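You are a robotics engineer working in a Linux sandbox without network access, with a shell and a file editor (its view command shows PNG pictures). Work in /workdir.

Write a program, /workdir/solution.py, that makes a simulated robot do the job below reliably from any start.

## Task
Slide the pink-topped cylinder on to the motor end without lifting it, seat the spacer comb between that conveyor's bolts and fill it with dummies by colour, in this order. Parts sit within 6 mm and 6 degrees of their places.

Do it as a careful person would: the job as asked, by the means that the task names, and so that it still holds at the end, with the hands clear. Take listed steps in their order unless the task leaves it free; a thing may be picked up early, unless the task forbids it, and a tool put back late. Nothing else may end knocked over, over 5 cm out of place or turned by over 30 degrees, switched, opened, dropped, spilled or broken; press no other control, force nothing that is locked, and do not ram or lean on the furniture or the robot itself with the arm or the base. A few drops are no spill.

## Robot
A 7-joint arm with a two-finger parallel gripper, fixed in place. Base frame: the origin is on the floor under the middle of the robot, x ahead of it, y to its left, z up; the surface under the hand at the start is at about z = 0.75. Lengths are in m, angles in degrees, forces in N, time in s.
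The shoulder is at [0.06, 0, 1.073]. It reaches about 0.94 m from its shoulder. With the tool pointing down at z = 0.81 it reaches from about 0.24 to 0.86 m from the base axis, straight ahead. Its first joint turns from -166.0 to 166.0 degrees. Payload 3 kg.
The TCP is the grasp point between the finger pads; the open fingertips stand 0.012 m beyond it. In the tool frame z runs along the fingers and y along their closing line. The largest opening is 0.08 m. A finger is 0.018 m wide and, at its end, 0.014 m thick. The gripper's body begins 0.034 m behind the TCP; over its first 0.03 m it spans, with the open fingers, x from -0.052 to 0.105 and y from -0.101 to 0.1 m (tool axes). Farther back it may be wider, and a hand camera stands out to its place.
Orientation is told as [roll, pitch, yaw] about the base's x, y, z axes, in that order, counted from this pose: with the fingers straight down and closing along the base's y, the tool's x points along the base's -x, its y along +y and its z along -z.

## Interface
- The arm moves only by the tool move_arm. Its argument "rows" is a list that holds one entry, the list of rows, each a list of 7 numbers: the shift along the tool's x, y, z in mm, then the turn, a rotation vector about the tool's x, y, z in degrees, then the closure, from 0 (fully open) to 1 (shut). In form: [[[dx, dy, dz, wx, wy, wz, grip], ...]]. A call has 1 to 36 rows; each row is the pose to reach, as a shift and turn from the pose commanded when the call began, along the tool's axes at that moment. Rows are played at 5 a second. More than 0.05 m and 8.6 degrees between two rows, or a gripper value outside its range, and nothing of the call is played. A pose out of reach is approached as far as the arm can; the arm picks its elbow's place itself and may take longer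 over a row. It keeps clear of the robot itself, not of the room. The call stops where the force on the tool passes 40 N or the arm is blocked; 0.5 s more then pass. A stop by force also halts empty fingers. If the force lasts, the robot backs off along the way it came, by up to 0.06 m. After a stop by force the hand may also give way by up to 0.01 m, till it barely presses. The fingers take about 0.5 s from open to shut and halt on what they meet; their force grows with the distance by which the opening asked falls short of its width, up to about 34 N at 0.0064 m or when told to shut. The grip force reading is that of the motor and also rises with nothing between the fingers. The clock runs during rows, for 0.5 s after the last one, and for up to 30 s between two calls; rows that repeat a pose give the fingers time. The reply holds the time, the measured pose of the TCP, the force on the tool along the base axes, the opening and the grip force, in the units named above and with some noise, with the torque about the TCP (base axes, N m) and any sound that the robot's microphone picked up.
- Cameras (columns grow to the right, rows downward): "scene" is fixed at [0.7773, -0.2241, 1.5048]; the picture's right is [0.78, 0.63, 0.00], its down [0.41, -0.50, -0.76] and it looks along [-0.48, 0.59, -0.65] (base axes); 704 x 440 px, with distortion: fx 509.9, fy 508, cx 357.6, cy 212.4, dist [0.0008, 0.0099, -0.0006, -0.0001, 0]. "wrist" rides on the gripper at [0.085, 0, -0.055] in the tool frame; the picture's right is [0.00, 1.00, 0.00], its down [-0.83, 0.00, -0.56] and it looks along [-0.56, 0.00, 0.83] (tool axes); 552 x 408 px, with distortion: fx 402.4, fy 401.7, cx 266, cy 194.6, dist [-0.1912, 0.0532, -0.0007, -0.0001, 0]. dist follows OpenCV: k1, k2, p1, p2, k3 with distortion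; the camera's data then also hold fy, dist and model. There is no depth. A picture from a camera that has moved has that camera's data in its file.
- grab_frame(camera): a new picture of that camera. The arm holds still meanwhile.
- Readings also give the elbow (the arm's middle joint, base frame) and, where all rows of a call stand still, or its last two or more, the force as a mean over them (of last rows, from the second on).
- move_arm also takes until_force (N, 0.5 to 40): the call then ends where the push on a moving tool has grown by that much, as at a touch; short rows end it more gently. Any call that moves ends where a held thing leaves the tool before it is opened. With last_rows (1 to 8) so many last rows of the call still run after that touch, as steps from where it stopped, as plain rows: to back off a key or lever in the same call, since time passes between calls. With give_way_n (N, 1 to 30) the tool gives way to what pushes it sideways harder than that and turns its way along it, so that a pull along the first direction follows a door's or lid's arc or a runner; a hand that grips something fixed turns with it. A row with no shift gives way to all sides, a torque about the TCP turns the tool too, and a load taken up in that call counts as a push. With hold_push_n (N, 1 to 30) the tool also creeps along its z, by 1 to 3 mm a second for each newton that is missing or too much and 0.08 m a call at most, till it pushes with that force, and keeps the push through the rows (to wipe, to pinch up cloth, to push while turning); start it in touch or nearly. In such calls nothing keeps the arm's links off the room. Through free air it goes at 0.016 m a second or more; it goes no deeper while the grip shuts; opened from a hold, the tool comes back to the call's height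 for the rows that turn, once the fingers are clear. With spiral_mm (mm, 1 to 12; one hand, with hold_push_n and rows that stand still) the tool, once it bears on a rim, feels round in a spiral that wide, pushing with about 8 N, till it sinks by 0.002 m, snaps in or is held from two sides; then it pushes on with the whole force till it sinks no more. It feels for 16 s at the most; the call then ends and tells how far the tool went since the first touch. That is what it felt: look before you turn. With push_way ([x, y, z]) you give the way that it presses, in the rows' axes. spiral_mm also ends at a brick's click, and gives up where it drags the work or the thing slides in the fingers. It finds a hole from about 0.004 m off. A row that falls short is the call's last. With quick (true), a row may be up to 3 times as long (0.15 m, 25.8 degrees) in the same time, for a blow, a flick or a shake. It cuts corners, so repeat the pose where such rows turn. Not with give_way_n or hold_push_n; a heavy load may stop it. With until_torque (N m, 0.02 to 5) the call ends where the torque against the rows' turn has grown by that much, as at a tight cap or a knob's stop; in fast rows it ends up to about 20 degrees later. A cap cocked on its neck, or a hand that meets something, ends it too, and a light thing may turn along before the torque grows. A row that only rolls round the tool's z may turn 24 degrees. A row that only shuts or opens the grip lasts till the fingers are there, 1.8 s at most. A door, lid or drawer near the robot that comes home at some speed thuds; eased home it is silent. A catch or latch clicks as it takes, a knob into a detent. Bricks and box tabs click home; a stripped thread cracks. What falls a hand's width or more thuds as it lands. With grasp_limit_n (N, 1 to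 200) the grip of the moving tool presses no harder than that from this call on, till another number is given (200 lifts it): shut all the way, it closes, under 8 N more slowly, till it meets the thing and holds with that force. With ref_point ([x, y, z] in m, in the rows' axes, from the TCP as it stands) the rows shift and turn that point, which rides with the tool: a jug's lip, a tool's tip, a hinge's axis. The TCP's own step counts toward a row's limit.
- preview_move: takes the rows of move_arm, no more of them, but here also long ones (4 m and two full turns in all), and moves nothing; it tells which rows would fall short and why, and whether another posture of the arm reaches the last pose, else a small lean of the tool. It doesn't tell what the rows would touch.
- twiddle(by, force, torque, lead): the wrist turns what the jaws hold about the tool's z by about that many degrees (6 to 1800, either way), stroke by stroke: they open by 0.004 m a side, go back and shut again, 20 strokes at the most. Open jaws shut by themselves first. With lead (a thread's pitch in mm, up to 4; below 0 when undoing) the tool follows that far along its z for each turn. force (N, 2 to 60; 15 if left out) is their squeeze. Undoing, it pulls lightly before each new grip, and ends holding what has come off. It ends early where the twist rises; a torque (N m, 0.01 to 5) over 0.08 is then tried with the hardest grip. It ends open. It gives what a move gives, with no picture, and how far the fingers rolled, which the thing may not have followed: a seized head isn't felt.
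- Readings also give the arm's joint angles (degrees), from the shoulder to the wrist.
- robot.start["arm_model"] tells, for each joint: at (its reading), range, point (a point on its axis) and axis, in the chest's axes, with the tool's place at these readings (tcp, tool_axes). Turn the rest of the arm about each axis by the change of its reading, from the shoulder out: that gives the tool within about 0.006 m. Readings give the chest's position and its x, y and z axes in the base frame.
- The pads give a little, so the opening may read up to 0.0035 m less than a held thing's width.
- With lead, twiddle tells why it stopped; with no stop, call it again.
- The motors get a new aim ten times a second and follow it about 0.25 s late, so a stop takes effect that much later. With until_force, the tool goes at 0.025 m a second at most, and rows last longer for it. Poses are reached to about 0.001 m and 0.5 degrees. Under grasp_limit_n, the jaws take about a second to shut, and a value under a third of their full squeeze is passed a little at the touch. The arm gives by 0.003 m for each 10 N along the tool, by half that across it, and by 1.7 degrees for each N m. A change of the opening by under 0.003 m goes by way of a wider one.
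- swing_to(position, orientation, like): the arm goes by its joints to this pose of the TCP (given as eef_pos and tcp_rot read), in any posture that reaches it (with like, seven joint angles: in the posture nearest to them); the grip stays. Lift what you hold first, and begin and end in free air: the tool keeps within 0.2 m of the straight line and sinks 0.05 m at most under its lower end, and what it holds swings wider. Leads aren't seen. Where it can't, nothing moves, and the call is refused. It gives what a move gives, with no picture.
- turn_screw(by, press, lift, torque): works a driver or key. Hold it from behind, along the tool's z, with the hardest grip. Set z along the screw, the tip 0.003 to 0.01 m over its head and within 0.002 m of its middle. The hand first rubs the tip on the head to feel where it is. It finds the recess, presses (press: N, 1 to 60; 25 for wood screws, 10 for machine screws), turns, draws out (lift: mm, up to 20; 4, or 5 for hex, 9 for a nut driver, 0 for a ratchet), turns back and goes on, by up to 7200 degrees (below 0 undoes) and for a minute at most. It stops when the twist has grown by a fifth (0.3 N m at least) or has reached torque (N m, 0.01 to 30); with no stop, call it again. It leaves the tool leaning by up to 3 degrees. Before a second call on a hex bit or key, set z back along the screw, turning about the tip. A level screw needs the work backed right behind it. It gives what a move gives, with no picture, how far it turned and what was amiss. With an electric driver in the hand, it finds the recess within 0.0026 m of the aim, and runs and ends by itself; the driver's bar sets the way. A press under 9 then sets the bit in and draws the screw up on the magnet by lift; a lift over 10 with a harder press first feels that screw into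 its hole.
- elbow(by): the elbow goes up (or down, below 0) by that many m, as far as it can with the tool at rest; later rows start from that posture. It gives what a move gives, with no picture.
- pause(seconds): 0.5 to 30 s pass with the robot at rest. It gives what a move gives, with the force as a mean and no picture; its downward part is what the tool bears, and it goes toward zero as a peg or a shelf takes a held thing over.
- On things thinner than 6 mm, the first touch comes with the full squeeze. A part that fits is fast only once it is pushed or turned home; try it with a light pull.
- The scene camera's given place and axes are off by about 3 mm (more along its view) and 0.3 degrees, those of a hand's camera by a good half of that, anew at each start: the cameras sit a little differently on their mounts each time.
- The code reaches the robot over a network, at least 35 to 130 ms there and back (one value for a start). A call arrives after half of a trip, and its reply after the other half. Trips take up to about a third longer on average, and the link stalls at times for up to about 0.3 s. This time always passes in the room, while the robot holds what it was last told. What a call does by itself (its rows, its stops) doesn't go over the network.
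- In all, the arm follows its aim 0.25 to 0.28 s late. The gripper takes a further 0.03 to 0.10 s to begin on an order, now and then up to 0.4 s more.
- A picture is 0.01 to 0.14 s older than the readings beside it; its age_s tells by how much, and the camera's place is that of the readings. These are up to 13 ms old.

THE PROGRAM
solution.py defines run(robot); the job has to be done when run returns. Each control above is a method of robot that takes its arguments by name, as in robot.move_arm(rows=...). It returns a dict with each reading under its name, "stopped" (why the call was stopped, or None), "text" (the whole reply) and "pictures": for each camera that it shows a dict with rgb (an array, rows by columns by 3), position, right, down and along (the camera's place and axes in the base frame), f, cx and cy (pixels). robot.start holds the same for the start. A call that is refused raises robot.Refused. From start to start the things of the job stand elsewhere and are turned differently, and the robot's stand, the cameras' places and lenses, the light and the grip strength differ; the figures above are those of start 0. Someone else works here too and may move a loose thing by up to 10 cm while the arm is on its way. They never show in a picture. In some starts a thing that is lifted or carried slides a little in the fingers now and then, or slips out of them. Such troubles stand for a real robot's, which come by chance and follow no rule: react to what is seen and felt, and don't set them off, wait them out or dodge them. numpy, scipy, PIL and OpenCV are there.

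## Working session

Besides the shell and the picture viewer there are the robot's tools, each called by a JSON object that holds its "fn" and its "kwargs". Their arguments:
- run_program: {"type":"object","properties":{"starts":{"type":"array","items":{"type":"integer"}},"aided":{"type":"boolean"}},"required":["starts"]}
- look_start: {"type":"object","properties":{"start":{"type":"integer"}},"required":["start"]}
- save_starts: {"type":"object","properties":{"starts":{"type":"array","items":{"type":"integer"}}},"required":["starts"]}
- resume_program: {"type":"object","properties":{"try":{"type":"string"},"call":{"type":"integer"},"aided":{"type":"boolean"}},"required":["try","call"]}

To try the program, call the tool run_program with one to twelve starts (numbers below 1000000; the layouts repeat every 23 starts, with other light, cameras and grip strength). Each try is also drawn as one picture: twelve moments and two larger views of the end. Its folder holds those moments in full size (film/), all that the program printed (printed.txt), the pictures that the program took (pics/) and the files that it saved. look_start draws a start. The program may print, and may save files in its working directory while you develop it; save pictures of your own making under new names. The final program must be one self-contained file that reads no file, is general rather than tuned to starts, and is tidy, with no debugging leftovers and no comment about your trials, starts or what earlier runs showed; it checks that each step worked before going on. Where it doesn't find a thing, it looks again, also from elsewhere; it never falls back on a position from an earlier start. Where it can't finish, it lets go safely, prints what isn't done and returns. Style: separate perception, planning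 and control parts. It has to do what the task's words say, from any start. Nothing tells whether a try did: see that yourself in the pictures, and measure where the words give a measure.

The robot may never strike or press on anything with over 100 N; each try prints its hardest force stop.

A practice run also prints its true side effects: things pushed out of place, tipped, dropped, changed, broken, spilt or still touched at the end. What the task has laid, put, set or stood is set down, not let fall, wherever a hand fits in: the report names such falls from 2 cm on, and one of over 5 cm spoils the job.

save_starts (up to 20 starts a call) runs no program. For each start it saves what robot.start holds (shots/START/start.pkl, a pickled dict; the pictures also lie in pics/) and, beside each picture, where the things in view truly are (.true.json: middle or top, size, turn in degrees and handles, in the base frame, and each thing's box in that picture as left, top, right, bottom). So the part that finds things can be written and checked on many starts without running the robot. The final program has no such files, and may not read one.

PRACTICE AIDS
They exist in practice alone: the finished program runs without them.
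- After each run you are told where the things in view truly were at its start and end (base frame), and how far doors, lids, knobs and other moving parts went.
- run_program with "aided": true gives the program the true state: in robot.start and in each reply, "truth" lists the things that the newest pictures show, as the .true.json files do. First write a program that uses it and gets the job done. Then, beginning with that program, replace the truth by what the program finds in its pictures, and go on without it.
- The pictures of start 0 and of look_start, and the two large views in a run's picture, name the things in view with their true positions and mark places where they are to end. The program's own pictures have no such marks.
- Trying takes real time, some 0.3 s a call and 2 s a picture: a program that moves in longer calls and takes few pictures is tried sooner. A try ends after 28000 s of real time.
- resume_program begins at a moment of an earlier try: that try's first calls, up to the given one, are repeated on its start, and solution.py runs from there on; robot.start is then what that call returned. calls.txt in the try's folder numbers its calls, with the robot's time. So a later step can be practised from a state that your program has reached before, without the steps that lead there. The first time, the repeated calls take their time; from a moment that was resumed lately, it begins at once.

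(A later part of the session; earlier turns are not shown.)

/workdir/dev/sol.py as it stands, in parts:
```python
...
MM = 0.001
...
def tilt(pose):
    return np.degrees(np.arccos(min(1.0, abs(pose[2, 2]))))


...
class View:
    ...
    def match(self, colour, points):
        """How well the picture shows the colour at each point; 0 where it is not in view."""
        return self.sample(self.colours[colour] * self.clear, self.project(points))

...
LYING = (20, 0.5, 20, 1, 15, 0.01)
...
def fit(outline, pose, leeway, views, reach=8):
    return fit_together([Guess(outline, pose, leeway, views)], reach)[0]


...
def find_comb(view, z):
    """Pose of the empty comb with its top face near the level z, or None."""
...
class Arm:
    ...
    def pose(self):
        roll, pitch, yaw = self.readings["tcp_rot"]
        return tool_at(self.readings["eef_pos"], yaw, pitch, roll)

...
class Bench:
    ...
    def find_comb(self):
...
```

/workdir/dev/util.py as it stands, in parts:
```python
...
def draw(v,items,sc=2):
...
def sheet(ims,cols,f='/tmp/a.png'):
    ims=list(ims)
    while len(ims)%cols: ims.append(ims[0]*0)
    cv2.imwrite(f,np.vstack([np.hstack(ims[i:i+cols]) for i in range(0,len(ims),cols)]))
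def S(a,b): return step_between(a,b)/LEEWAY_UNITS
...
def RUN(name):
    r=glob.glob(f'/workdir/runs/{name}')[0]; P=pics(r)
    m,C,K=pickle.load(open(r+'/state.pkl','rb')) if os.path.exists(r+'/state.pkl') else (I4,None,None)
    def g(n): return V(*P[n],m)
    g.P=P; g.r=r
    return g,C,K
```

{"fn": "run_program", "kwargs": {"starts": [7,9,14,16,20,21,0,12]}}

```text
start 7: the program ran to its end; ended at 326 s after 202 calls; force stops 0; side effects: none; picture: runs/032_start7/film.png
truly, at the start (base frame, m): pink-topped cylinder middle [0.65, 0.139, 0.864], turned -90.0 degrees; spacer comb middle [0.499, 0.054, 0.771], turned -89.0 degrees; red dummy middle [0.476, -0.181, 0.785], turned 119.0 degrees; purple dummy middle [0.382, -0.121, 0.785], turned -144.0 degrees; purple dummy middle [0.399, 0.031, 0.785], turned 162.0 degrees; red dummy middle [0.486, -0.318, 0.785], turned 118.0 degrees; front drive wheel middle [0.641, -0.316, 0.801], turned to 0.0 degrees (shut 0.0, open 360.0); front belt selector middle [0.546, -0.522, 0.802], turned to 0.0 degrees (shut -45.0, open 45.0); speed table note middle [0.569, -0.421, 0.751], its own corners [[0.517, -0.371, 0.75], [0.516, -0.471, 0.75], [0.621, -0.471, 0.75], [0.622, -0.371, 0.75]], 100% lying open; sensor lead middle [0.634, -0.328, 0.759]; power switch middle [0.609, -0.51, 0.796], turned to 11.0 degrees (shut -11.0, open 11.0); rear belt selector middle [0.546, -0.588, 0.802], turned to 0.0 degrees (shut -45.0, open 45.0); pin note middle [0.662, -0.411, 0.75], its own corners [[0.638, -0.369, 0.75], [0.655, -0.458, 0.75], [0.686, -0.452, 0.75], [0.668, -0.363, 0.75]], 100% lying open; control lead middle [0.729, -0.337, 0.788]
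truly, at the end (base frame, m): pink-topped cylinder middle [0.647, -0.282, 0.864], turned -90.0 degrees; spacer comb middle [0.647, -0.076, 0.852], turned -90.0 degrees; red dummy middle [0.647, 0.03, 0.864], turned 120.0 degrees; purple dummy middle [0.648, -0.039, 0.864], turned -144.0 degrees; purple dummy middle [0.647, -0.112, 0.864], turned 162.0 degrees; red dummy middle [0.647, -0.181, 0.864], turned 119.0 degrees; pink-spot cap middle [0.647, -0.282, 0.896], turned -90.0 degrees; front idler wheel middle [0.641, 0.159, 0.801], turned to 0.0 degrees (shut 0.0, open 360.0); front drive wheel middle [0.641, -0.316, 0.801], turned to 0.0 degrees (shut 0.0, open 360.0); sensor lead middle [0.634, -0.328, 0.759]; control lead middle [0.729, -0.337, 0.788]; pin note middle [0.662, -0.411, 0.75], its own corners [[0.638, -0.369, 0.75], [0.655, -0.458, 0.75], [0.686, -0.452, 0.75], [0.668, -0.363, 0.75]], 100% lying open; speed table note middle [0.569, -0.421, 0.751], its own corners [[0.517, -0.371, 0.75], [0.516, -0.471, 0.75], [0.621, -0.471, 0.75], [0.622, -0.371, 0.75]], 100% lying open; rear drive wheel middle [0.893, -0.304, 0.801], turned to 0.0 degrees (shut 0.0, open 360.0); rear idler wheel middle [0.893, 0.168, 0.801], turned to 0.0 degrees (shut 0.0, open 360.0)
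truly, parts that move: front drive wheel turns from 0 (shut) to 360 (open) degrees: 0 at the start, 0 to 0 on the way, 0 at the end; front belt selector turns from -45 (shut) to 45 (open) degrees: 0 at the start, 0 to 0 on the way, 0 at the end; power switch turns from -11 (shut) to 11 (open) degrees: 11 at the start, 11 to 11 on the way, 11 at the end; rear belt selector turns from -45 (shut) to 45 (open) degrees: 0 at the start, 0 to 0 on the way, 0 at the end; rear drive wheel turns from 0 (shut) to 360 (open) degrees: 0 at the start, 0 to 0 on the way, 0 at the end; front idler wheel turns from 0 (shut) to 360 (open) degrees: 0 at the start, 0 to 0 on the way, 0 at the end; rear idler wheel turns from 0 (shut) to 360 (open) degrees: 0 at the start, 0 to 0 on the way, 0 at the end; speed dial turns from 0 (shut) to 180 (open) degrees: 90 at the start, 90 to 90 on the way, 90 at the end
The job is done.

start 9: the program ran to its end; ended at 862 s after 481 calls; force stops 0; side effects: none; picture: runs/032_start9/film.png
truly, at the start (base frame, m): pink-topped cylinder middle [0.361, 0.699, 0.864], turned -45.0 degrees; spacer comb middle [0.257, 0.475, 0.771], turned -55.0 degrees; red dummy middle [0.418, 0.334, 0.785], turned 122.0 degrees; purple dummy middle [0.575, 0.197, 0.785], turned -67.0 degrees; purple dummy middle [0.517, 0.335, 0.785], turned 111.0 degrees; red dummy middle [0.45, 0.271, 0.785], turned -166.0 degrees
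truly, at the end (base frame, m): pink-topped cylinder middle [0.658, 0.4, 0.864], turned -45.0 degrees; spacer comb middle [0.51, 0.545, 0.852], turned -45.0 degrees; red dummy middle [0.436, 0.62, 0.864], turned 57.0 degrees; purple dummy middle [0.484, 0.572, 0.864], turned -71.0 degrees; purple dummy middle [0.537, 0.519, 0.864], turned 57.0 degrees; red dummy middle [0.585, 0.472, 0.864], turned -130.0 degrees; pink-spot cap middle [0.658, 0.4, 0.896], turned -45.0 degrees; front idler wheel middle [0.34, 0.707, 0.801], turned to 0.0 degrees (shut 0.0, open 360.0); control lead middle [0.754, 0.418, 0.788]; pin note middle [0.758, 0.319, 0.75], its own corners [[0.712, 0.331, 0.75], [0.787, 0.281, 0.75], [0.804, 0.307, 0.75], [0.73, 0.357, 0.75]], 100% lying open; speed table note middle [0.7, 0.246, 0.751], its own corners [[0.628, 0.244, 0.75], [0.698, 0.174, 0.75], [0.772, 0.248, 0.75], [0.702, 0.319, 0.75]], 100% lying open; rear drive wheel middle [0.846, 0.558, 0.801], turned to 0.0 degrees (shut 0.0, open 360.0); rear idler wheel middle [0.513, 0.892, 0.801], turned to 0.0 degrees (shut 0.0, open 360.0)
truly, parts that move: front drive wheel turns from 0 (shut) to 360 (open) degrees: 0 at the start, 0 to 0 on the way, 0 at the end; power switch turns from -11 (shut) to 11 (open) degrees: 11 at the start, 11 to 11 on the way, 11 at the end; front belt selector turns from -45 (shut) to 45 (open) degrees: 0 at the start, 0 to 0 on the way, 0 at the end; rear belt selector turns from -45 (shut) to 45 (open) degrees: 0 at the start, 0 to 0 on the way, 0 at the end; rear drive wheel turns from 0 (shut) to 360 (open) degrees: 0 at the start, 0 to 0 on the way, 0 at the end; front idler wheel turns from 0 (shut) to 360 (open) degrees: 0 at the start, 0 to 0 on the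 way, 0 at the end; rear idler wheel turns from 0 (shut) to 360 (open) degrees: 0 at the start, 0 to 0 on the way, 0 at the end; speed dial turns from 0 (shut) to 180 (open) degrees: 90 at the start, 90 to 90 on the way, 90 at the end
While trying to fill the comb: the purple dummy has slipped.
While trying to fill the comb: stopped in row 19: the held thing left the tool; the commanded pose is now the measured one.
While trying to fill the comb: the purple dummy is no longer where it was seen.
While trying to fill the comb: the purple dummy is no longer where it was seen.
While trying to fill the comb: the purple dummy is no longer where it was seen.
While trying to fill the comb: the purple dummy is no longer where it was seen.
While trying to fill the comb: stopped in row 27: the held thing left the tool; the commanded pose is now the measured one.
The job is done.

start 14: the program ran to its end; ended at 348 s after 215 calls; force stops 0; side effects: none; picture: runs/032_start14/film.png
truly, at the start (base frame, m): pink-topped cylinder middle [0.467, 0.593, 0.864], turned -45.0 degrees; spacer comb middle [0.368, 0.392, 0.771], turned -46.0 degrees; red dummy middle [0.588, 0.194, 0.785], turned -7.0 degrees; purple dummy middle [0.516, 0.214, 0.785], turned -48.0 degrees; purple dummy middle [0.552, 0.323, 0.785], turned -135.0 degrees; red dummy middle [0.738, 0.056, 0.785], turned -129.0 degrees
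truly, at the end (base frame, m): pink-topped cylinder middle [0.764, 0.294, 0.864], turned -45.0 degrees; spacer comb middle [0.616, 0.439, 0.852], turned -45.0 degrees; red dummy middle [0.541, 0.514, 0.864], turned -12.0 degrees; purple dummy middle [0.641, 0.413, 0.864], turned -63.0 degrees; purple dummy middle [0.59, 0.466, 0.864], turned -90.0 degrees; red dummy middle [0.691, 0.366, 0.864], turned -135.0 degrees; pink-spot cap middle [0.764, 0.294, 0.896], turned -45.0 degrees; front idler wheel middle [0.446, 0.601, 0.801], turned to 0.0 degrees (shut 0.0, open 360.0); control lead middle [0.86, 0.313, 0.788]; speed table note middle [0.806, 0.14, 0.751], its own corners [[0.734, 0.139, 0.75], [0.804, 0.068, 0.75], [0.879, 0.142, 0.75], [0.808, 0.213, 0.75]], 100% lying open; rear drive wheel middle [0.952, 0.452, 0.801], turned to 0.0 degrees (shut 0.0, open 360.0); rear idler wheel middle [0.618, 0.786, 0.801], turned to 0.0 degrees (shut 0.0, open 360.0)
truly, parts that move: front drive wheel turns from 0 (shut) to 360 (open) degrees: 0 at the start, 0 to 0 on the way, 0 at the end; power switch turns from -11 (shut) to 11 (open) degrees: 11 at the start, 11 to 11 on the way, 11 at the end; front belt selector turns from -45 (shut) to 45 (open) degrees: 0 at the start, 0 to 0 on the way, 0 at the end; rear belt selector turns from -45 (shut) to 45 (open) degrees: 0 at the start, 0 to 0 on the way, 0 at the end; rear drive wheel turns from 0 (shut) to 360 (open) degrees: 0 at the start, 0 to 0 on the way, 0 at the end; front idler wheel turns from 0 (shut) to 360 (open) degrees: 0 at the start, 0 to 0 on the way, 0 at the end; rear idler wheel turns from 0 (shut) to 360 (open) degrees: 0 at the start, 0 to 0 on the way, 0 at the end; speed dial turns from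 0 (shut) to 180 (open) degrees: 90 at the start, 90 to 90 on the way, 90 at the end
While trying to seat the comb: the comb is no longer where it was seen.
The job is done.

start 16: the program ran to its end; ended at 206 s after 122 calls; force stops 0; side effects: none; picture: runs/032_start16/film.png
truly, at the start (base frame, m): pink-topped cylinder middle [0.432, 0.699, 0.864], turned -45.0 degrees; spacer comb middle [0.375, 0.547, 0.771], turned -45.0 degrees; red dummy middle [0.4, 0.386, 0.785], turned -131.0 degrees; purple dummy middle [0.586, 0.14, 0.785], turned 143.0 degrees; purple dummy middle [0.577, 0.343, 0.785], turned 153.0 degrees; red dummy middle [0.535, 0.212, 0.785], turned -173.0 degrees
truly, at the end (base frame, m): pink-topped cylinder middle [0.729, 0.4, 0.864], turned -45.0 degrees; spacer comb middle [0.376, 0.55, 0.778], turned -45.0 degrees; red dummy middle [0.4, 0.386, 0.785], turned -131.0 degrees; purple dummy middle [0.586, 0.14, 0.785], turned 143.0 degrees; purple dummy middle [0.577, 0.343, 0.785], turned 153.0 degrees; red dummy middle [0.535, 0.212, 0.785], turned -173.0 degrees; front idler wheel middle [0.411, 0.707, 0.801], turned to 0.0 degrees (shut 0.0, open 360.0); control lead middle [0.825, 0.418, 0.788]; speed table note middle [0.771, 0.246, 0.751], its own corners [[0.698, 0.244, 0.75], [0.769, 0.174, 0.75], [0.843, 0.248, 0.75], [0.773, 0.319, 0.75]], 100% lying open; rear drive wheel middle [0.917, 0.558, 0.801], turned to 0.0 degrees (shut 0.0, open 360.0); rear idler wheel middle [0.583, 0.892, 0.801], turned to 0.0 degrees (shut 0.0, open 360.0)
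truly, parts that move: front drive wheel turns from 0 (shut) to 360 (open) degrees: 0 at the start, 0 to 0 on the way, 0 at the end; power switch turns from -11 (shut) to 11 (open) degrees: 11 at the start, 11 to 11 on the way, 11 at the end; front belt selector turns from -45 (shut) to 45 (open) degrees: 0 at the start, 0 to 0 on the way, 0 at the end; rear belt selector turns from -45 (shut) to 45 (open) degrees: 0 at the start, 0 to 0 on the way, 0 at the end; rear drive wheel turns from 0 (shut) to 360 (open) degrees: 0 at the start, 0 to 0 on the way, 0 at the end; front idler wheel turns from 0 (shut) to 360 (open) degrees: 0 at the start, 0 to 0 on the way, 0 at the end; rear idler wheel turns from 0 (shut) to 360 (open) degrees: 0 at the start, 0 to 0 on the way, 0 at the end
While trying to seat the comb: stopped in row 9: the held thing left the tool; the commanded pose is now the measured one.
While trying to seat the comb: the comb is no longer where it was seen.
While trying to seat the comb: the comb is no longer where it was seen.
While trying to seat the comb: the comb is no longer where it was seen.
While trying to seat the comb: the comb is no longer where it was seen.
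While trying to seat the comb: the comb is no longer where it was seen.
Giving up: it was not possible to seat the comb.
Not done: seat the comb; fill the comb. 4 of the comb's holes are empty.

start 20: the program ran to its end; ended at 339 s after 211 calls; force stops 0; side effects: none; picture: runs/032_start20/film.png
truly, at the start (base frame, m): pink-topped cylinder middle [0.467, 0.664, 0.864], turned -45.0 degrees; spacer comb middle [0.406, 0.415, 0.771], turned -67.0 degrees; red dummy middle [0.605, 0.214, 0.785], turned -18.0 degrees; purple dummy middle [0.562, 0.287, 0.785], turned -75.0 degrees; purple dummy middle [0.699, 0.237, 0.785], turned 61.0 degrees; red dummy middle [0.698, 0.121, 0.785], turned 131.0 degrees
truly, at the end (base frame, m): pink-topped cylinder middle [0.764, 0.365, 0.864], turned -45.0 degrees; spacer comb middle [0.616, 0.51, 0.852], turned -45.0 degrees; red dummy middle [0.542, 0.585, 0.864], turned -24.0 degrees; purple dummy middle [0.591, 0.536, 0.864], turned -69.0 degrees; purple dummy middle [0.643, 0.485, 0.864], turned 65.0 degrees; red dummy middle [0.69, 0.436, 0.864], turned 127.0 degrees; pink-spot cap middle [0.764, 0.365, 0.896], turned -45.0 degrees; front idler wheel middle [0.446, 0.672, 0.801], turned to 0.0 degrees (shut 0.0, open 360.0); sensor lead middle [0.786, 0.323, 0.759]; control lead middle [0.86, 0.383, 0.788]; pin note middle [0.864, 0.284, 0.75], its own corners [[0.818, 0.296, 0.75], [0.893, 0.246, 0.75], [0.91, 0.272, 0.75], [0.836, 0.322, 0.75]], 100% lying open; speed table note middle [0.806, 0.211, 0.751], its own corners [[0.734, 0.209, 0.75], [0.804, 0.139, 0.75], [0.878, 0.213, 0.75], [0.808, 0.283, 0.75]], 100% lying open; rear drive wheel middle [0.952, 0.523, 0.801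], turned to 0.0 degrees (shut 0.0, open 360.0); rear idler wheel middle [0.618, 0.857, 0.801], turned to 0.0 degrees (shut 0.0, open 360.0)
truly, parts that move: front drive wheel turns from 0 (shut) to 360 (open) degrees: 0 at the start, 0 to 0 on the way, 0 at the end; power switch turns from -11 (shut) to 11 (open) degrees: 11 at the start, 11 to 11 on the way, 11 at the end; front belt selector turns from -45 (shut) to 45 (open) degrees: 0 at the start, 0 to 0 on the way, 0 at the end; rear belt selector turns from -45 (shut) to 45 (open) degrees: 0 at the start, 0 to 0 on the way, 0 at the end; rear drive wheel turns from 0 (shut) to 360 (open) degrees: 0 at the start, 0 to 0 on the way, 0 at the end; front idler wheel turns from 0 (shut) to 360 (open) degrees: 0 at the start, 0 to 0 on the way, 0 at the end; rear idler wheel turns from 0 (shut) to 360 (open) degrees: 0 at the start, 0 to 0 on the way, 0 at the end; jog button slides from 0 (shut) to 3 (open) mm: -0 at the start, -0 to -0 on the way, -0 at the end
The job is done.

start 21: the program ran to its end; ended at 205 s after 124 calls; force stops 0; side effects: none; picture: runs/032_start21/film.png
truly, at the start (base frame, m): pink-topped cylinder middle [0.431, 0.558, 0.864], turned -45.0 degrees; spacer comb middle [0.383, 0.382, 0.771], turned -47.0 degrees; red dummy middle [0.332, 0.291, 0.785], turned 156.0 degrees; purple dummy middle [0.519, 0.139, 0.785], turned 49.0 degrees; purple dummy middle [0.529, 0.217, 0.785], turned 57.0 degrees; red dummy middle [0.666, 0.073, 0.785], turned 54.0 degrees; pink-spot cap middle [0.431, 0.558, 0.896], turned -45.0 degrees; front drive wheel middle [0.747, 0.23, 0.801], turned to 0.0 degrees (shut 0.0, open 360.0)
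truly, at the end (base frame, m): pink-topped cylinder middle [0.729, 0.258, 0.864], turned -45.0 degrees; spacer comb middle [0.391, 0.389, 0.777], turned -47.0 degrees; red dummy middle [0.332, 0.291, 0.785], turned 156.0 degrees; purple dummy middle [0.519, 0.139, 0.785], turned 49.0 degrees; purple dummy middle [0.529, 0.217, 0.785], turned 57.0 degrees; red dummy middle [0.666, 0.073, 0.785], turned 54.0 degrees; pink-spot cap middle [0.729, 0.258, 0.896], turned -45.0 degrees; front idler wheel middle [0.411, 0.566, 0.801], turned to 0.0 degrees (shut 0.0, open 360.0); sensor lead middle [0.751, 0.217, 0.759]; control lead middle [0.825, 0.277, 0.788]; pin note middle [0.829, 0.178, 0.75], its own corners [[0.783, 0.19, 0.75], [0.858, 0.14, 0.75], [0.875, 0.166, 0.75], [0.8, 0.216, 0.75]], 100% lying open; speed table note middle [0.771, 0.105, 0.751], its own corners [[0.698, 0.103, 0.75], [0.769, 0.032, 0.75], [0.843, 0.107, 0.75], [0.772, 0.177, 0.75]], 100% lying open; rear drive wheel middle [0.917, 0.417, 0.801], turned to 0.0 degrees (shut 0.0, open 360.0); rear idler wheel middle [0.583, 0.75, 0.801], turned to 0.0 degrees (shut 0.0, open 360.0)
truly, parts that move: front drive wheel turns from 0 (shut) to 360 (open) degrees: 0 at the start, 0 to 0 on the way, 0 at the end; power switch turns from -11 (shut) to 11 (open) degrees: 11 at the start, 11 to 11 on the way, 11 at the end; front belt selector turns from -45 (shut) to 45 (open) degrees: 0 at the start, 0 to 0 on the way, 0 at the end; rear belt selector turns from -45 (shut) to 45 (open) degrees: 0 at the start, 0 to 0 on the way, 0 at the end; rear drive wheel turns from 0 (shut) to 360 (open) degrees: 0 at the start, 0 to 0 on the way, 0 at the end; front idler wheel turns from 0 (shut) to 360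 (open) degrees: 0 at the start, 0 to 0 on the way, 0 at the end; rear idler wheel turns from 0 (shut) to 360 (open) degrees: 0 at the start, 0 to 0 on the way, 0 at the end
While trying to seat the comb: stopped in row 10: the held thing left the tool; the commanded pose is now the measured one.
While trying to seat the comb: the comb is no longer where it was seen.
While trying to seat the comb: the comb is no longer where it was seen.
While trying to seat the comb: the comb is no longer where it was seen.
While trying to seat the comb: the comb is no longer where it was seen.
While trying to seat the comb: the comb is no longer where it was seen.
Giving up: it was not possible to seat the comb.
Not done: seat the comb; fill the comb. 4 of the comb's holes are empty.

start 0: the program ran to its end; ended at 331 s after 206 calls; force stops 0; side effects: none; picture: runs/032_start0/film.png
truly, at the start (base frame, m): pink-topped cylinder middle [0.361, 0.628, 0.864], turned -45.0 degrees; spacer comb middle [0.303, 0.47, 0.771], turned -45.0 degrees; red dummy middle [0.304, 0.227, 0.785], turned 1.0 degrees; purple dummy middle [0.544, 0.247, 0.785], turned -144.0 degrees; purple dummy middle [0.517, 0.116, 0.785], turned -110.0 degrees; red dummy middle [0.412, 0.29, 0.785], turned 171.0 degrees; pink-spot cap middle [0.361, 0.628, 0.896], turned -45.0 degrees; front drive wheel middle [0.676, 0.3, 0.801], turned to 0.0 degrees (shut 0.0, open 360.0); sensor lead middle [0.68, 0.287, 0.759]
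truly, at the end (base frame, m): pink-topped cylinder middle [0.657, 0.329, 0.864], turned -45.0 degrees; spacer comb middle [0.511, 0.475, 0.852], turned -45.0 degrees; red dummy middle [0.585, 0.402, 0.864], turned -4.0 degrees; purple dummy middle [0.484, 0.502, 0.864], turned -120.0 degrees; purple dummy middle [0.537, 0.449, 0.864], turned -116.0 degrees; red dummy middle [0.436, 0.55, 0.864], turned 166.0 degrees; pink-spot cap middle [0.657, 0.329, 0.896], turned -45.0 degrees; front drive wheel middle [0.676, 0.3, 0.801], turned to 0.0 degrees (shut 0.0, open 360.0); sensor lead middle [0.68, 0.287, 0.759]; control lead middle [0.754, 0.348, 0.788]; pin note middle [0.758, 0.248, 0.75], its own corners [[0.712, 0.261, 0.75], [0.787, 0.21, 0.75], [0.804, 0.236, 0.75], [0.73, 0.286, 0.75]], 100% lying open; speed table note middle [0.7, 0.175, 0.751], its own corners [[0.628, 0.174, 0.75], [0.698, 0.103, 0.75], [0.772, 0.177, 0.75], [0.702, 0.248, 0.75]], 100% lying open; rear drive wheel middle [0.846, 0.487, 0.801], turned to 0.0 degrees (shut 0.0, open 360.0); rear idler wheel middle [0.513, 0.821, 0.801], turned to 0.0 degrees (shut 0.0, open 360.0)
truly, parts that move: front drive wheel turns from 0 (shut) to 360 (open) degrees: 0 at the start, 0 to 0 on the way, 0 at the end; power switch turns from -11 (shut) to 11 (open) degrees: 11 at the start, 11 to 11 on the way, 11 at the end; front belt selector turns from -45 (shut) to 45 (open) degrees: 0 at the start, 0 to 0 on the way, 0 at the end; rear drive wheel turns from 0 (shut) to 360 (open) degrees: 0 at the start, 0 to 0 on the way, 0 at the end; front idler wheel turns from 0 (shut) to 360 (open) degrees: 0 at the start, 0 to 0 on the way, 0 at the end; rear idler wheel turns from 0 (shut) to 360 (open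) degrees: 0 at the start, 0 to 0 on the way, 0 at the end
The job is done.

start 12: the program ran to its end; ended at 317 s after 202 calls; force stops 0; side effects: none; picture: runs/032_start12/film.png
truly, at the start (base frame, m): pink-topped cylinder middle [0.65, 0.139, 0.864], turned -90.0 degrees; spacer comb middle [0.403, 0.071, 0.771], turned 47.0 degrees; red dummy middle [0.472, -0.266, 0.785], turned 45.0 degrees; purple dummy middle [0.353, -0.251, 0.785], turned 106.0 degrees; purple dummy middle [0.488, -0.108, 0.785], turned 135.0 degrees; red dummy middle [0.476, -0.193, 0.785], turned -106.0 degrees; front belt selector middle [0.546, -0.522, 0.802], turned to 0.0 degrees (shut -45.0, open 45.0)
truly, at the end (base frame, m): pink-topped cylinder middle [0.648, -0.282, 0.864], turned -90.0 degrees; spacer comb middle [0.646, -0.076, 0.852], turned 90.0 degrees; red dummy middle [0.646, -0.18, 0.864], turned 46.0 degrees; purple dummy middle [0.645, -0.112, 0.864], turned 106.0 degrees; purple dummy middle [0.646, -0.037, 0.864], turned 136.0 degrees; red dummy middle [0.646, 0.03, 0.864], turned -96.0 degrees; pink-spot cap middle [0.648, -0.282, 0.896], turned -90.0 degrees; front idler wheel middle [0.641, 0.159, 0.801], turned to 0.0 degrees (shut 0.0, open 360.0); control lead middle [0.729, -0.337, 0.788]; speed table note middle [0.569, -0.421, 0.751], its own corners [[0.517, -0.371, 0.75], [0.516, -0.471, 0.75], [0.621, -0.471, 0.75], [0.622, -0.371, 0.75]], 100% lying open; rear drive wheel middle [0.893, -0.304, 0.801], turned to 0.0 degrees (shut 0.0, open 360.0); rear idler wheel middle [0.893, 0.168, 0.801], turned to 0.0 degrees (shut 0.0, open 360.0)
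truly, parts that move: front belt selector turns from -45 (shut) to 45 (open) degrees: 0 at the start, 0 to 0 on the way, 0 at the end; front drive wheel turns from 0 (shut) to 360 (open) degrees: 0 at the start, 0 to 0 on the way, 0 at the end; power switch turns from -11 (shut) to 11 (open) degrees: 11 at the start, 11 to 11 on the way, 11 at the end; rear belt selector turns from -45 (shut) to 45 (open) degrees: 0 at the start, 0 to 0 on the way, 0 at the end; rear drive wheel turns from 0 (shut) to 360 (open) degrees: 0 at the start, 0 to 0 on the way, 0 at the end; front idler wheel turns from 0 (shut) to 360 (open) degrees: 0 at the start, 0 to 0 on the way, 0 at the end; rear idler wheel turns from 0 (shut) to 360 (open) degrees: 0 at the start, 0 to 0 on the way, 0 at the end; jog button slides from 0 (shut) to 3 (open) mm: -0 at the start, -0 to -0 on the way, -0 at the end
The job is done.
```

```bash
cd /workdir/dev && for s in 16 21; do grep -E "comb |TROUBLE|left the|grab" ../runs/032_start$s/log.txt | sed -e 's/F \[[^]]*\] T \[[^]]*\]//' | cut -c1-140 | sed -n '/left the/,$p' | head -14; done; cat > t14.py <<'E'
from util import *
ims=[]
for name in ('032_start16','032_start21'):
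    g,C,K=RUN(name); L=open(g.r+'/log.txt').read().split('\n')
    n0=[int(l.split()[0]) for l in L if l[:1].isdigit() and 'left the' in l][0]
    ns=[n for n in g.P if n>n0][:4]; print(ns)
    ims+=[draw(g(n),[],1.2) for n in ns[1:]]
sheet(ims,3)
E
python t14.py
```

```text
    TROUBLE stopped in row 9: the held thing left the tool; the commanded pose is now the measured one
65 grab_frame
67 grab_frame
69 grab_frame
    comb [-148.6  -141.94  -67.52   -0.42    7.19 -179.54]
73 grab_frame
    confirm comb 366 0.5847 [-0.26  0.95  0.    0.    0.   -0.5 ]
    TROUBLE the comb is no longer where it was seen
76 grab_frame
78 grab_frame
80 grab_frame
    comb [-148.58 -141.8   -67.31   -0.33    7.28 -179.59]
84 grab_frame
    confirm comb 364 0.5934 [-0.01  0.72  0.    0.   -0.   -0.35]
    TROUBLE stopped in row 10: the held thing left the tool; the commanded pose is now the measured one
63 grab_frame
65 grab_frame
67 grab_frame
    comb [-123.22 -144.87  -68.35    4.8    -0.04   -2.08]
71 grab_frame
    confirm comb 374 0.623 [-0.75  0.6   0.    0.    0.   -0.39]
    TROUBLE the comb is no longer where it was seen
74 grab_frame
76 grab_frame
78 grab_frame
    comb [-123.25 -144.93  -68.23    0.05   -7.36  177.87]
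82 grab_frame
    confirm comb 372 0.6586 [-0.81  0.73  0.    0.    0.   -0.26]
[65, 67, 69, 73]
[63, 65, 67, 71]
```

View /tmp/a.png

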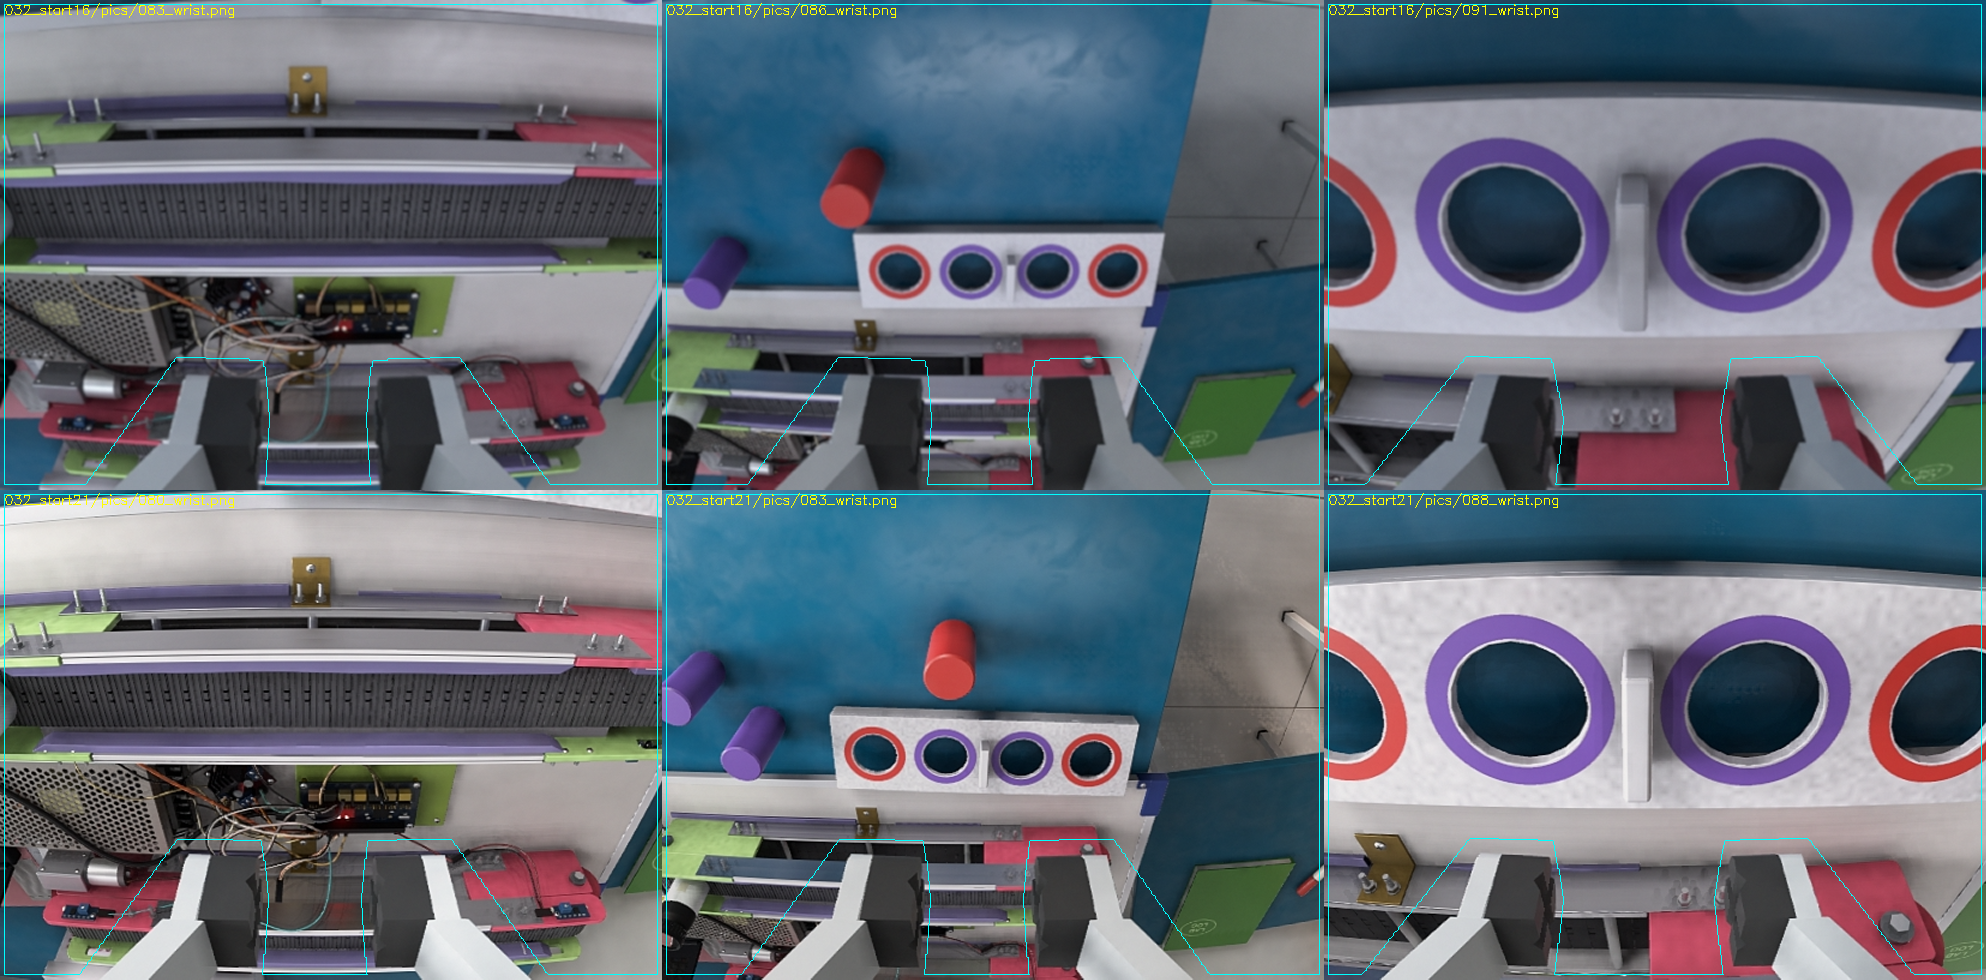

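```bash
cd /workdir/dev && python - <<'E'
import re
L=open('../runs/032_start9/log.txt').read().split('\n'); n=0
for l in L:
    if l[:1].isdigit():
        n=int(l.split()[0])
        if 'left the' in l or 'heard' in l: print(re.sub(r'F \[.*\] w ','w ',l)[:170])
    elif re.match(r'\s+(dummies|choice|TROUBLE|LYING|SLID)',l) or (re.match(r'\s+(confirm|hold)',l) and float(l[:l.index('[')].split()[-1])<0.75): print(n,l.strip().replace('array','')[:150])
E
```

```text
79 dummies [('red', ([ 151., -238.,  -60.]), 0), ('purple', ([ 291., -201.,  -60.]), 0), ('purple', ([ 153., -145.,  -60.]), 0), ('red', ([  84., -215., 
79 choice purple 0.0391 [90.  0.  0.] 0.015 17.1986
91 move 16  t 161.6 [385.2 472.6 921.2] [-0.2, 0.0, 105.3] w 0.0 24.2 J [ 58  16  -2 122   1  42 -50]  {'heard': 'thud'}
92 hold 0.0 64 0.125 [ 0.63  0.62 -0.   -0.   -0.    0.  ]
92 SLID 0.125 60 0.0167 [ 0.55  3.44 -0.19 -1.93  0.13  0.  ]
92 TROUBLE the purple dummy has slipped
103 dummies [('red', ([ 151., -238.,  -60.]), 0), ('purple', ([ 291., -201.,  -60.]), 0), ('red', ([  84., -218.,  -60.]), 0), ('purple', ([ 107., -158., 
103 choice red 0.0391 [110.   0.   0.] 0.025 17.4009
116 move 22  t 202.9 [345.1 500.6 921.1] [0.1, 0.1, 105.6] w 0.0 22.1 J [ 75  17 -15 121   6  43 -50] stopped in row 19: the held thing left the tool; {'heard': 'thud', '
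116 TROUBLE stopped in row 19: the held thing left the tool; the commanded pose is now the measured one
128 dummies [('red', ([  85., -218.,  -60.]), 0), ('purple', ([ 291., -201.,  -60.]), 0), ('purple', ([ 107., -158.,  -76.]), 90)]
128 choice red 0.0391 [170.   0.   0.] 0.0191 16.2009
158 dummies [('purple', ([ 107., -158.,  -75.]), 90), ('purple', ([ 291., -201.,  -60.]), 0)]
158 choice purple 0.0391 [110.   0.   0.] 0.038 17.4009
187 dummies [('purple', ([ 107., -158.,  -76.]), 90)]
187 choice purple 0.07 [13.42  0.    0.  ] 0.0154 15.6674
196 LYING [ 106.83 -157.99  -75.63   50.   -250.    -75.45]
200 SLID 1.0 51 1.0 [ 0.46  1.73 -0.59  0.11 -0.08 -0.  ]
208 confirm purple dummy 112 0.2411 [ 1.07  0.02  1.17 -0.08 -5.31 -0.  ]
208 TROUBLE the purple dummy is no longer where it was seen
219 dummies [('purple', ([  49., -256.,  -76.]), 90)]
219 choice purple 0.07 [45.04  0.    0.  ] 0.0154 16.2999
228 LYING [  49.49 -256.3   -75.58   50.   -250.    -75.45]
240 confirm purple dummy 124 0.2097 [ 0.58 -0.03  0.42 -0.06 -2.65 -0.  ]
240 TROUBLE the purple dummy is no longer where it was seen
249 dummies [('purple', ([  50., -257.,  -76.]), 90)]
249 choice purple 0.07 [44.98  0.    0.  ] 0.0154 16.2988
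258 LYING [  49.58 -257.04  -75.62   50.   -250.    -75.45]
270 confirm purple dummy 124 0.0806 [ 0.88  0.01 -0.14 -0.    8.12  0.  ]
270 TROUBLE the purple dummy is no longer where it was seen
280 dummies [('purple', ([  49., -263.,  -76.]), 90)]
280 choice purple 0.07 [45.15  0.    0.  ] 0.0154 16.302
289 LYING [  49.09 -262.88  -75.63   50.   -250.    -75.45]
301 confirm purple dummy 124 0.1048 [-0.1  -0.   -0.56 -0.01  7.    0.  ]
301 TROUBLE the purple dummy is no longer where it was seen
310 dummies [('purple', ([  50., -264.,  -76.]), 90)]
310 choice purple 0.07 [44.55  0.    0.  ] 0.0153 16.2902
319 LYING [  49.88 -263.58  -75.68   50.   -250.    -75.45]
321 hold 0.0694 51 0.6667 [-0.3   0.07 -0.01  0.    0.    0.  ]
321 SLID 0.6667 51 1.0 [-0.13  0.25 -1.51 -0.06  0.07 -0.  ]
340 SLID 0.95 61 1.0 [ 0.11 -1.39 -0.72  1.18  0.87 -0.  ]
352 dummies [('purple', ([  50., -251.,  -60.]), 0)]
352 choice purple 0.0391 [110.   0.   0.] 0.038 17.4009
380 dummies []
384 dummies [('red', ([-202., -275.,  -75.]), 90)]
384 choice red 0.07 [179.22   0.     0.  ] 0.0156 16.0166
393 LYING [-202.39 -275.06  -75.36   50.   -250.    -75.45]
396 move 27  t 719.7 [369.  335.2 914.6] [0.2, 0.3, 45.4] w 0.0 24.1 J [ 49   0  -2 145   0  35   2] stopped in row 27: the held thing left the tool; {'heard': 'thud', 's
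396 TROUBLE stopped in row 27: the held thing left the tool; the commanded pose is now the measured one
406 dummies [('red', ([  27., -249.,  -76.]), 90)]
406 choice red 0.07 [55.73  0.    0.  ] 0.0154 16.5138
415 LYING [  27.34 -249.29  -75.6    50.   -250.    -75.45]
449 dummies [('red', ([  49., -251.,  -60.]), 0)]
449 choice red 0.0391 [110.   0.   0.] 0.038 17.4009
```

```bash
cd /workdir/dev && cat > t15.py <<'E'
from util import *
for r in sorted(glob.glob('/workdir/runs/032_*'))+sorted(glob.glob('/workdir/runs/029_*')):
    name=r.split('/')[-1]
    g,C,K=RUN(name); L=open(g.r+'/log.txt').read().split('\n'); n=0; pose=None; out=[]
    for l in L:
        if l[:1].isdigit(): n=int(l.split()[0])
        elif l.startswith('    comb ') and n>40:
            v=g(n); pose=find_comb(v,C[2,3]-.075)
            f=fit(comb_outline,pose,(20,20,20,20,20,20),[v]); pose=f.pose
            out.append('| find z%.1f t%.2f s%.2f'%((pose[2,3]-C[2,3])/MM,tilt(pose),f.support))
        elif l.startswith('    confirm comb'):
            f=fit(comb_outline,pose,(20,20,5,5,5,5),[g(n)],12); d=S(pose,f.pose); pose=f.pose
            out.append('conf %.1f %.1f z%.1f t%.2f s%.2f'%(d[0],d[1],(pose[2,3]-C[2,3])/MM,tilt(pose),f.support))
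    print(name,*out[:5])
E
python t15.py
```

```text
032_start0 | find z-74.3 t0.74 s1.00 conf -0.3 0.0 z-74.6 t0.08 s0.99 conf -0.2 -0.0 z-74.7 t0.32 s0.99
032_start12 | find z-75.2 t1.03 s0.98 conf 0.1 0.4 z-74.8 t0.15 s0.97 conf 0.0 0.1 z-75.1 t0.52 s0.91
032_start14 | find z-74.5 t0.37 s1.00 conf 4.1 -2.6 z-70.7 t6.47 s0.05 | find z-74.1 t0.42 s0.99 conf 0.0 0.5 z-74.2 t0.20 s0.99 conf -0.0 0.5 z-74.1 t0.51 s0.99
032_start16 | find z-74.6 t1.09 s0.95 conf 0.1 -0.2 z-74.4 t0.12 s0.98 conf -0.0 0.0 z-74.5 t0.17 s0.98 | find z-68.1 t8.56 s0.95 conf 0.2 -0.5 z-67.8 t9.95 s0.96
032_start20 | find z-74.9 t0.55 s1.00 conf 0.1 -0.1 z-74.5 t0.14 s1.00 conf -0.2 -0.3 z-74.5 t0.30 s1.00
032_start21 | find z-74.8 t0.38 s0.99 conf 0.0 -0.1 z-74.5 t0.40 s0.93 conf 0.0 -0.2 z-75.0 t0.70 s0.94 | find z-68.9 t8.50 s0.96 conf -0.6 0.3 z-68.6 t9.28 s0.93
032_start7 | find z-74.1 t0.79 s0.95 conf 0.1 -0.4 z-74.5 t0.14 s1.00 conf 0.1 -0.1 z-74.7 t0.30 s0.99
032_start9 | find z-74.5 t0.87 s0.97 conf -0.1 -0.7 z-74.4 t0.21 s0.96 conf -0.1 0.1 z-74.6 t0.52 s0.95
029_start11 | find z-74.3 t0.76 s0.98 conf 0.5 0.4 z-74.5 t0.19 s0.97 conf -0.0 0.2 z-74.6 t0.39 s0.99
029_start14 | find z-74.2 t0.34 s1.00 conf 0.4 -0.5 z-74.2 t0.19 s0.96 conf -0.0 -0.2 z-74.2 t0.48 s0.97
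029_start16 | find z-74.8 t1.08 s0.96 conf -0.3 0.1 z-74.6 t0.12 s0.98 conf 0.0 0.3 z-74.9 t0.19 s0.98
029_start17 | find z-74.5 t0.71 s0.99 conf -0.0 -0.6 z-74.2 t0.12 s1.00 conf 0.3 -0.3 z-74.1 t0.60 s0.99
029_start19 | find z-74.6 t0.89 s0.99 conf -0.2 0.4 z-74.4 t0.16 s0.98 conf 0.4 0.2 z-74.5 t0.38 s0.98
029_start2 | find z-74.2 t0.97 s0.96 conf 0.4 0.1 z-74.1 t0.21 s0.95 conf -0.3 0.3 z-74.4 t0.45 s0.98
029_start7 | find z-74.4 t0.93 s0.97 conf 0.6 -0.1 z-74.4 t0.02 s1.00 conf 0.1 -0.2 z-74.6 t0.13 s0.98
029_start9 | find z-74.6 t0.88 s0.97 conf 0.2 0.5 z-74.3 t0.18 s0.97 conf -0.1 0.1 z-74.4 t0.50 s0.96
```

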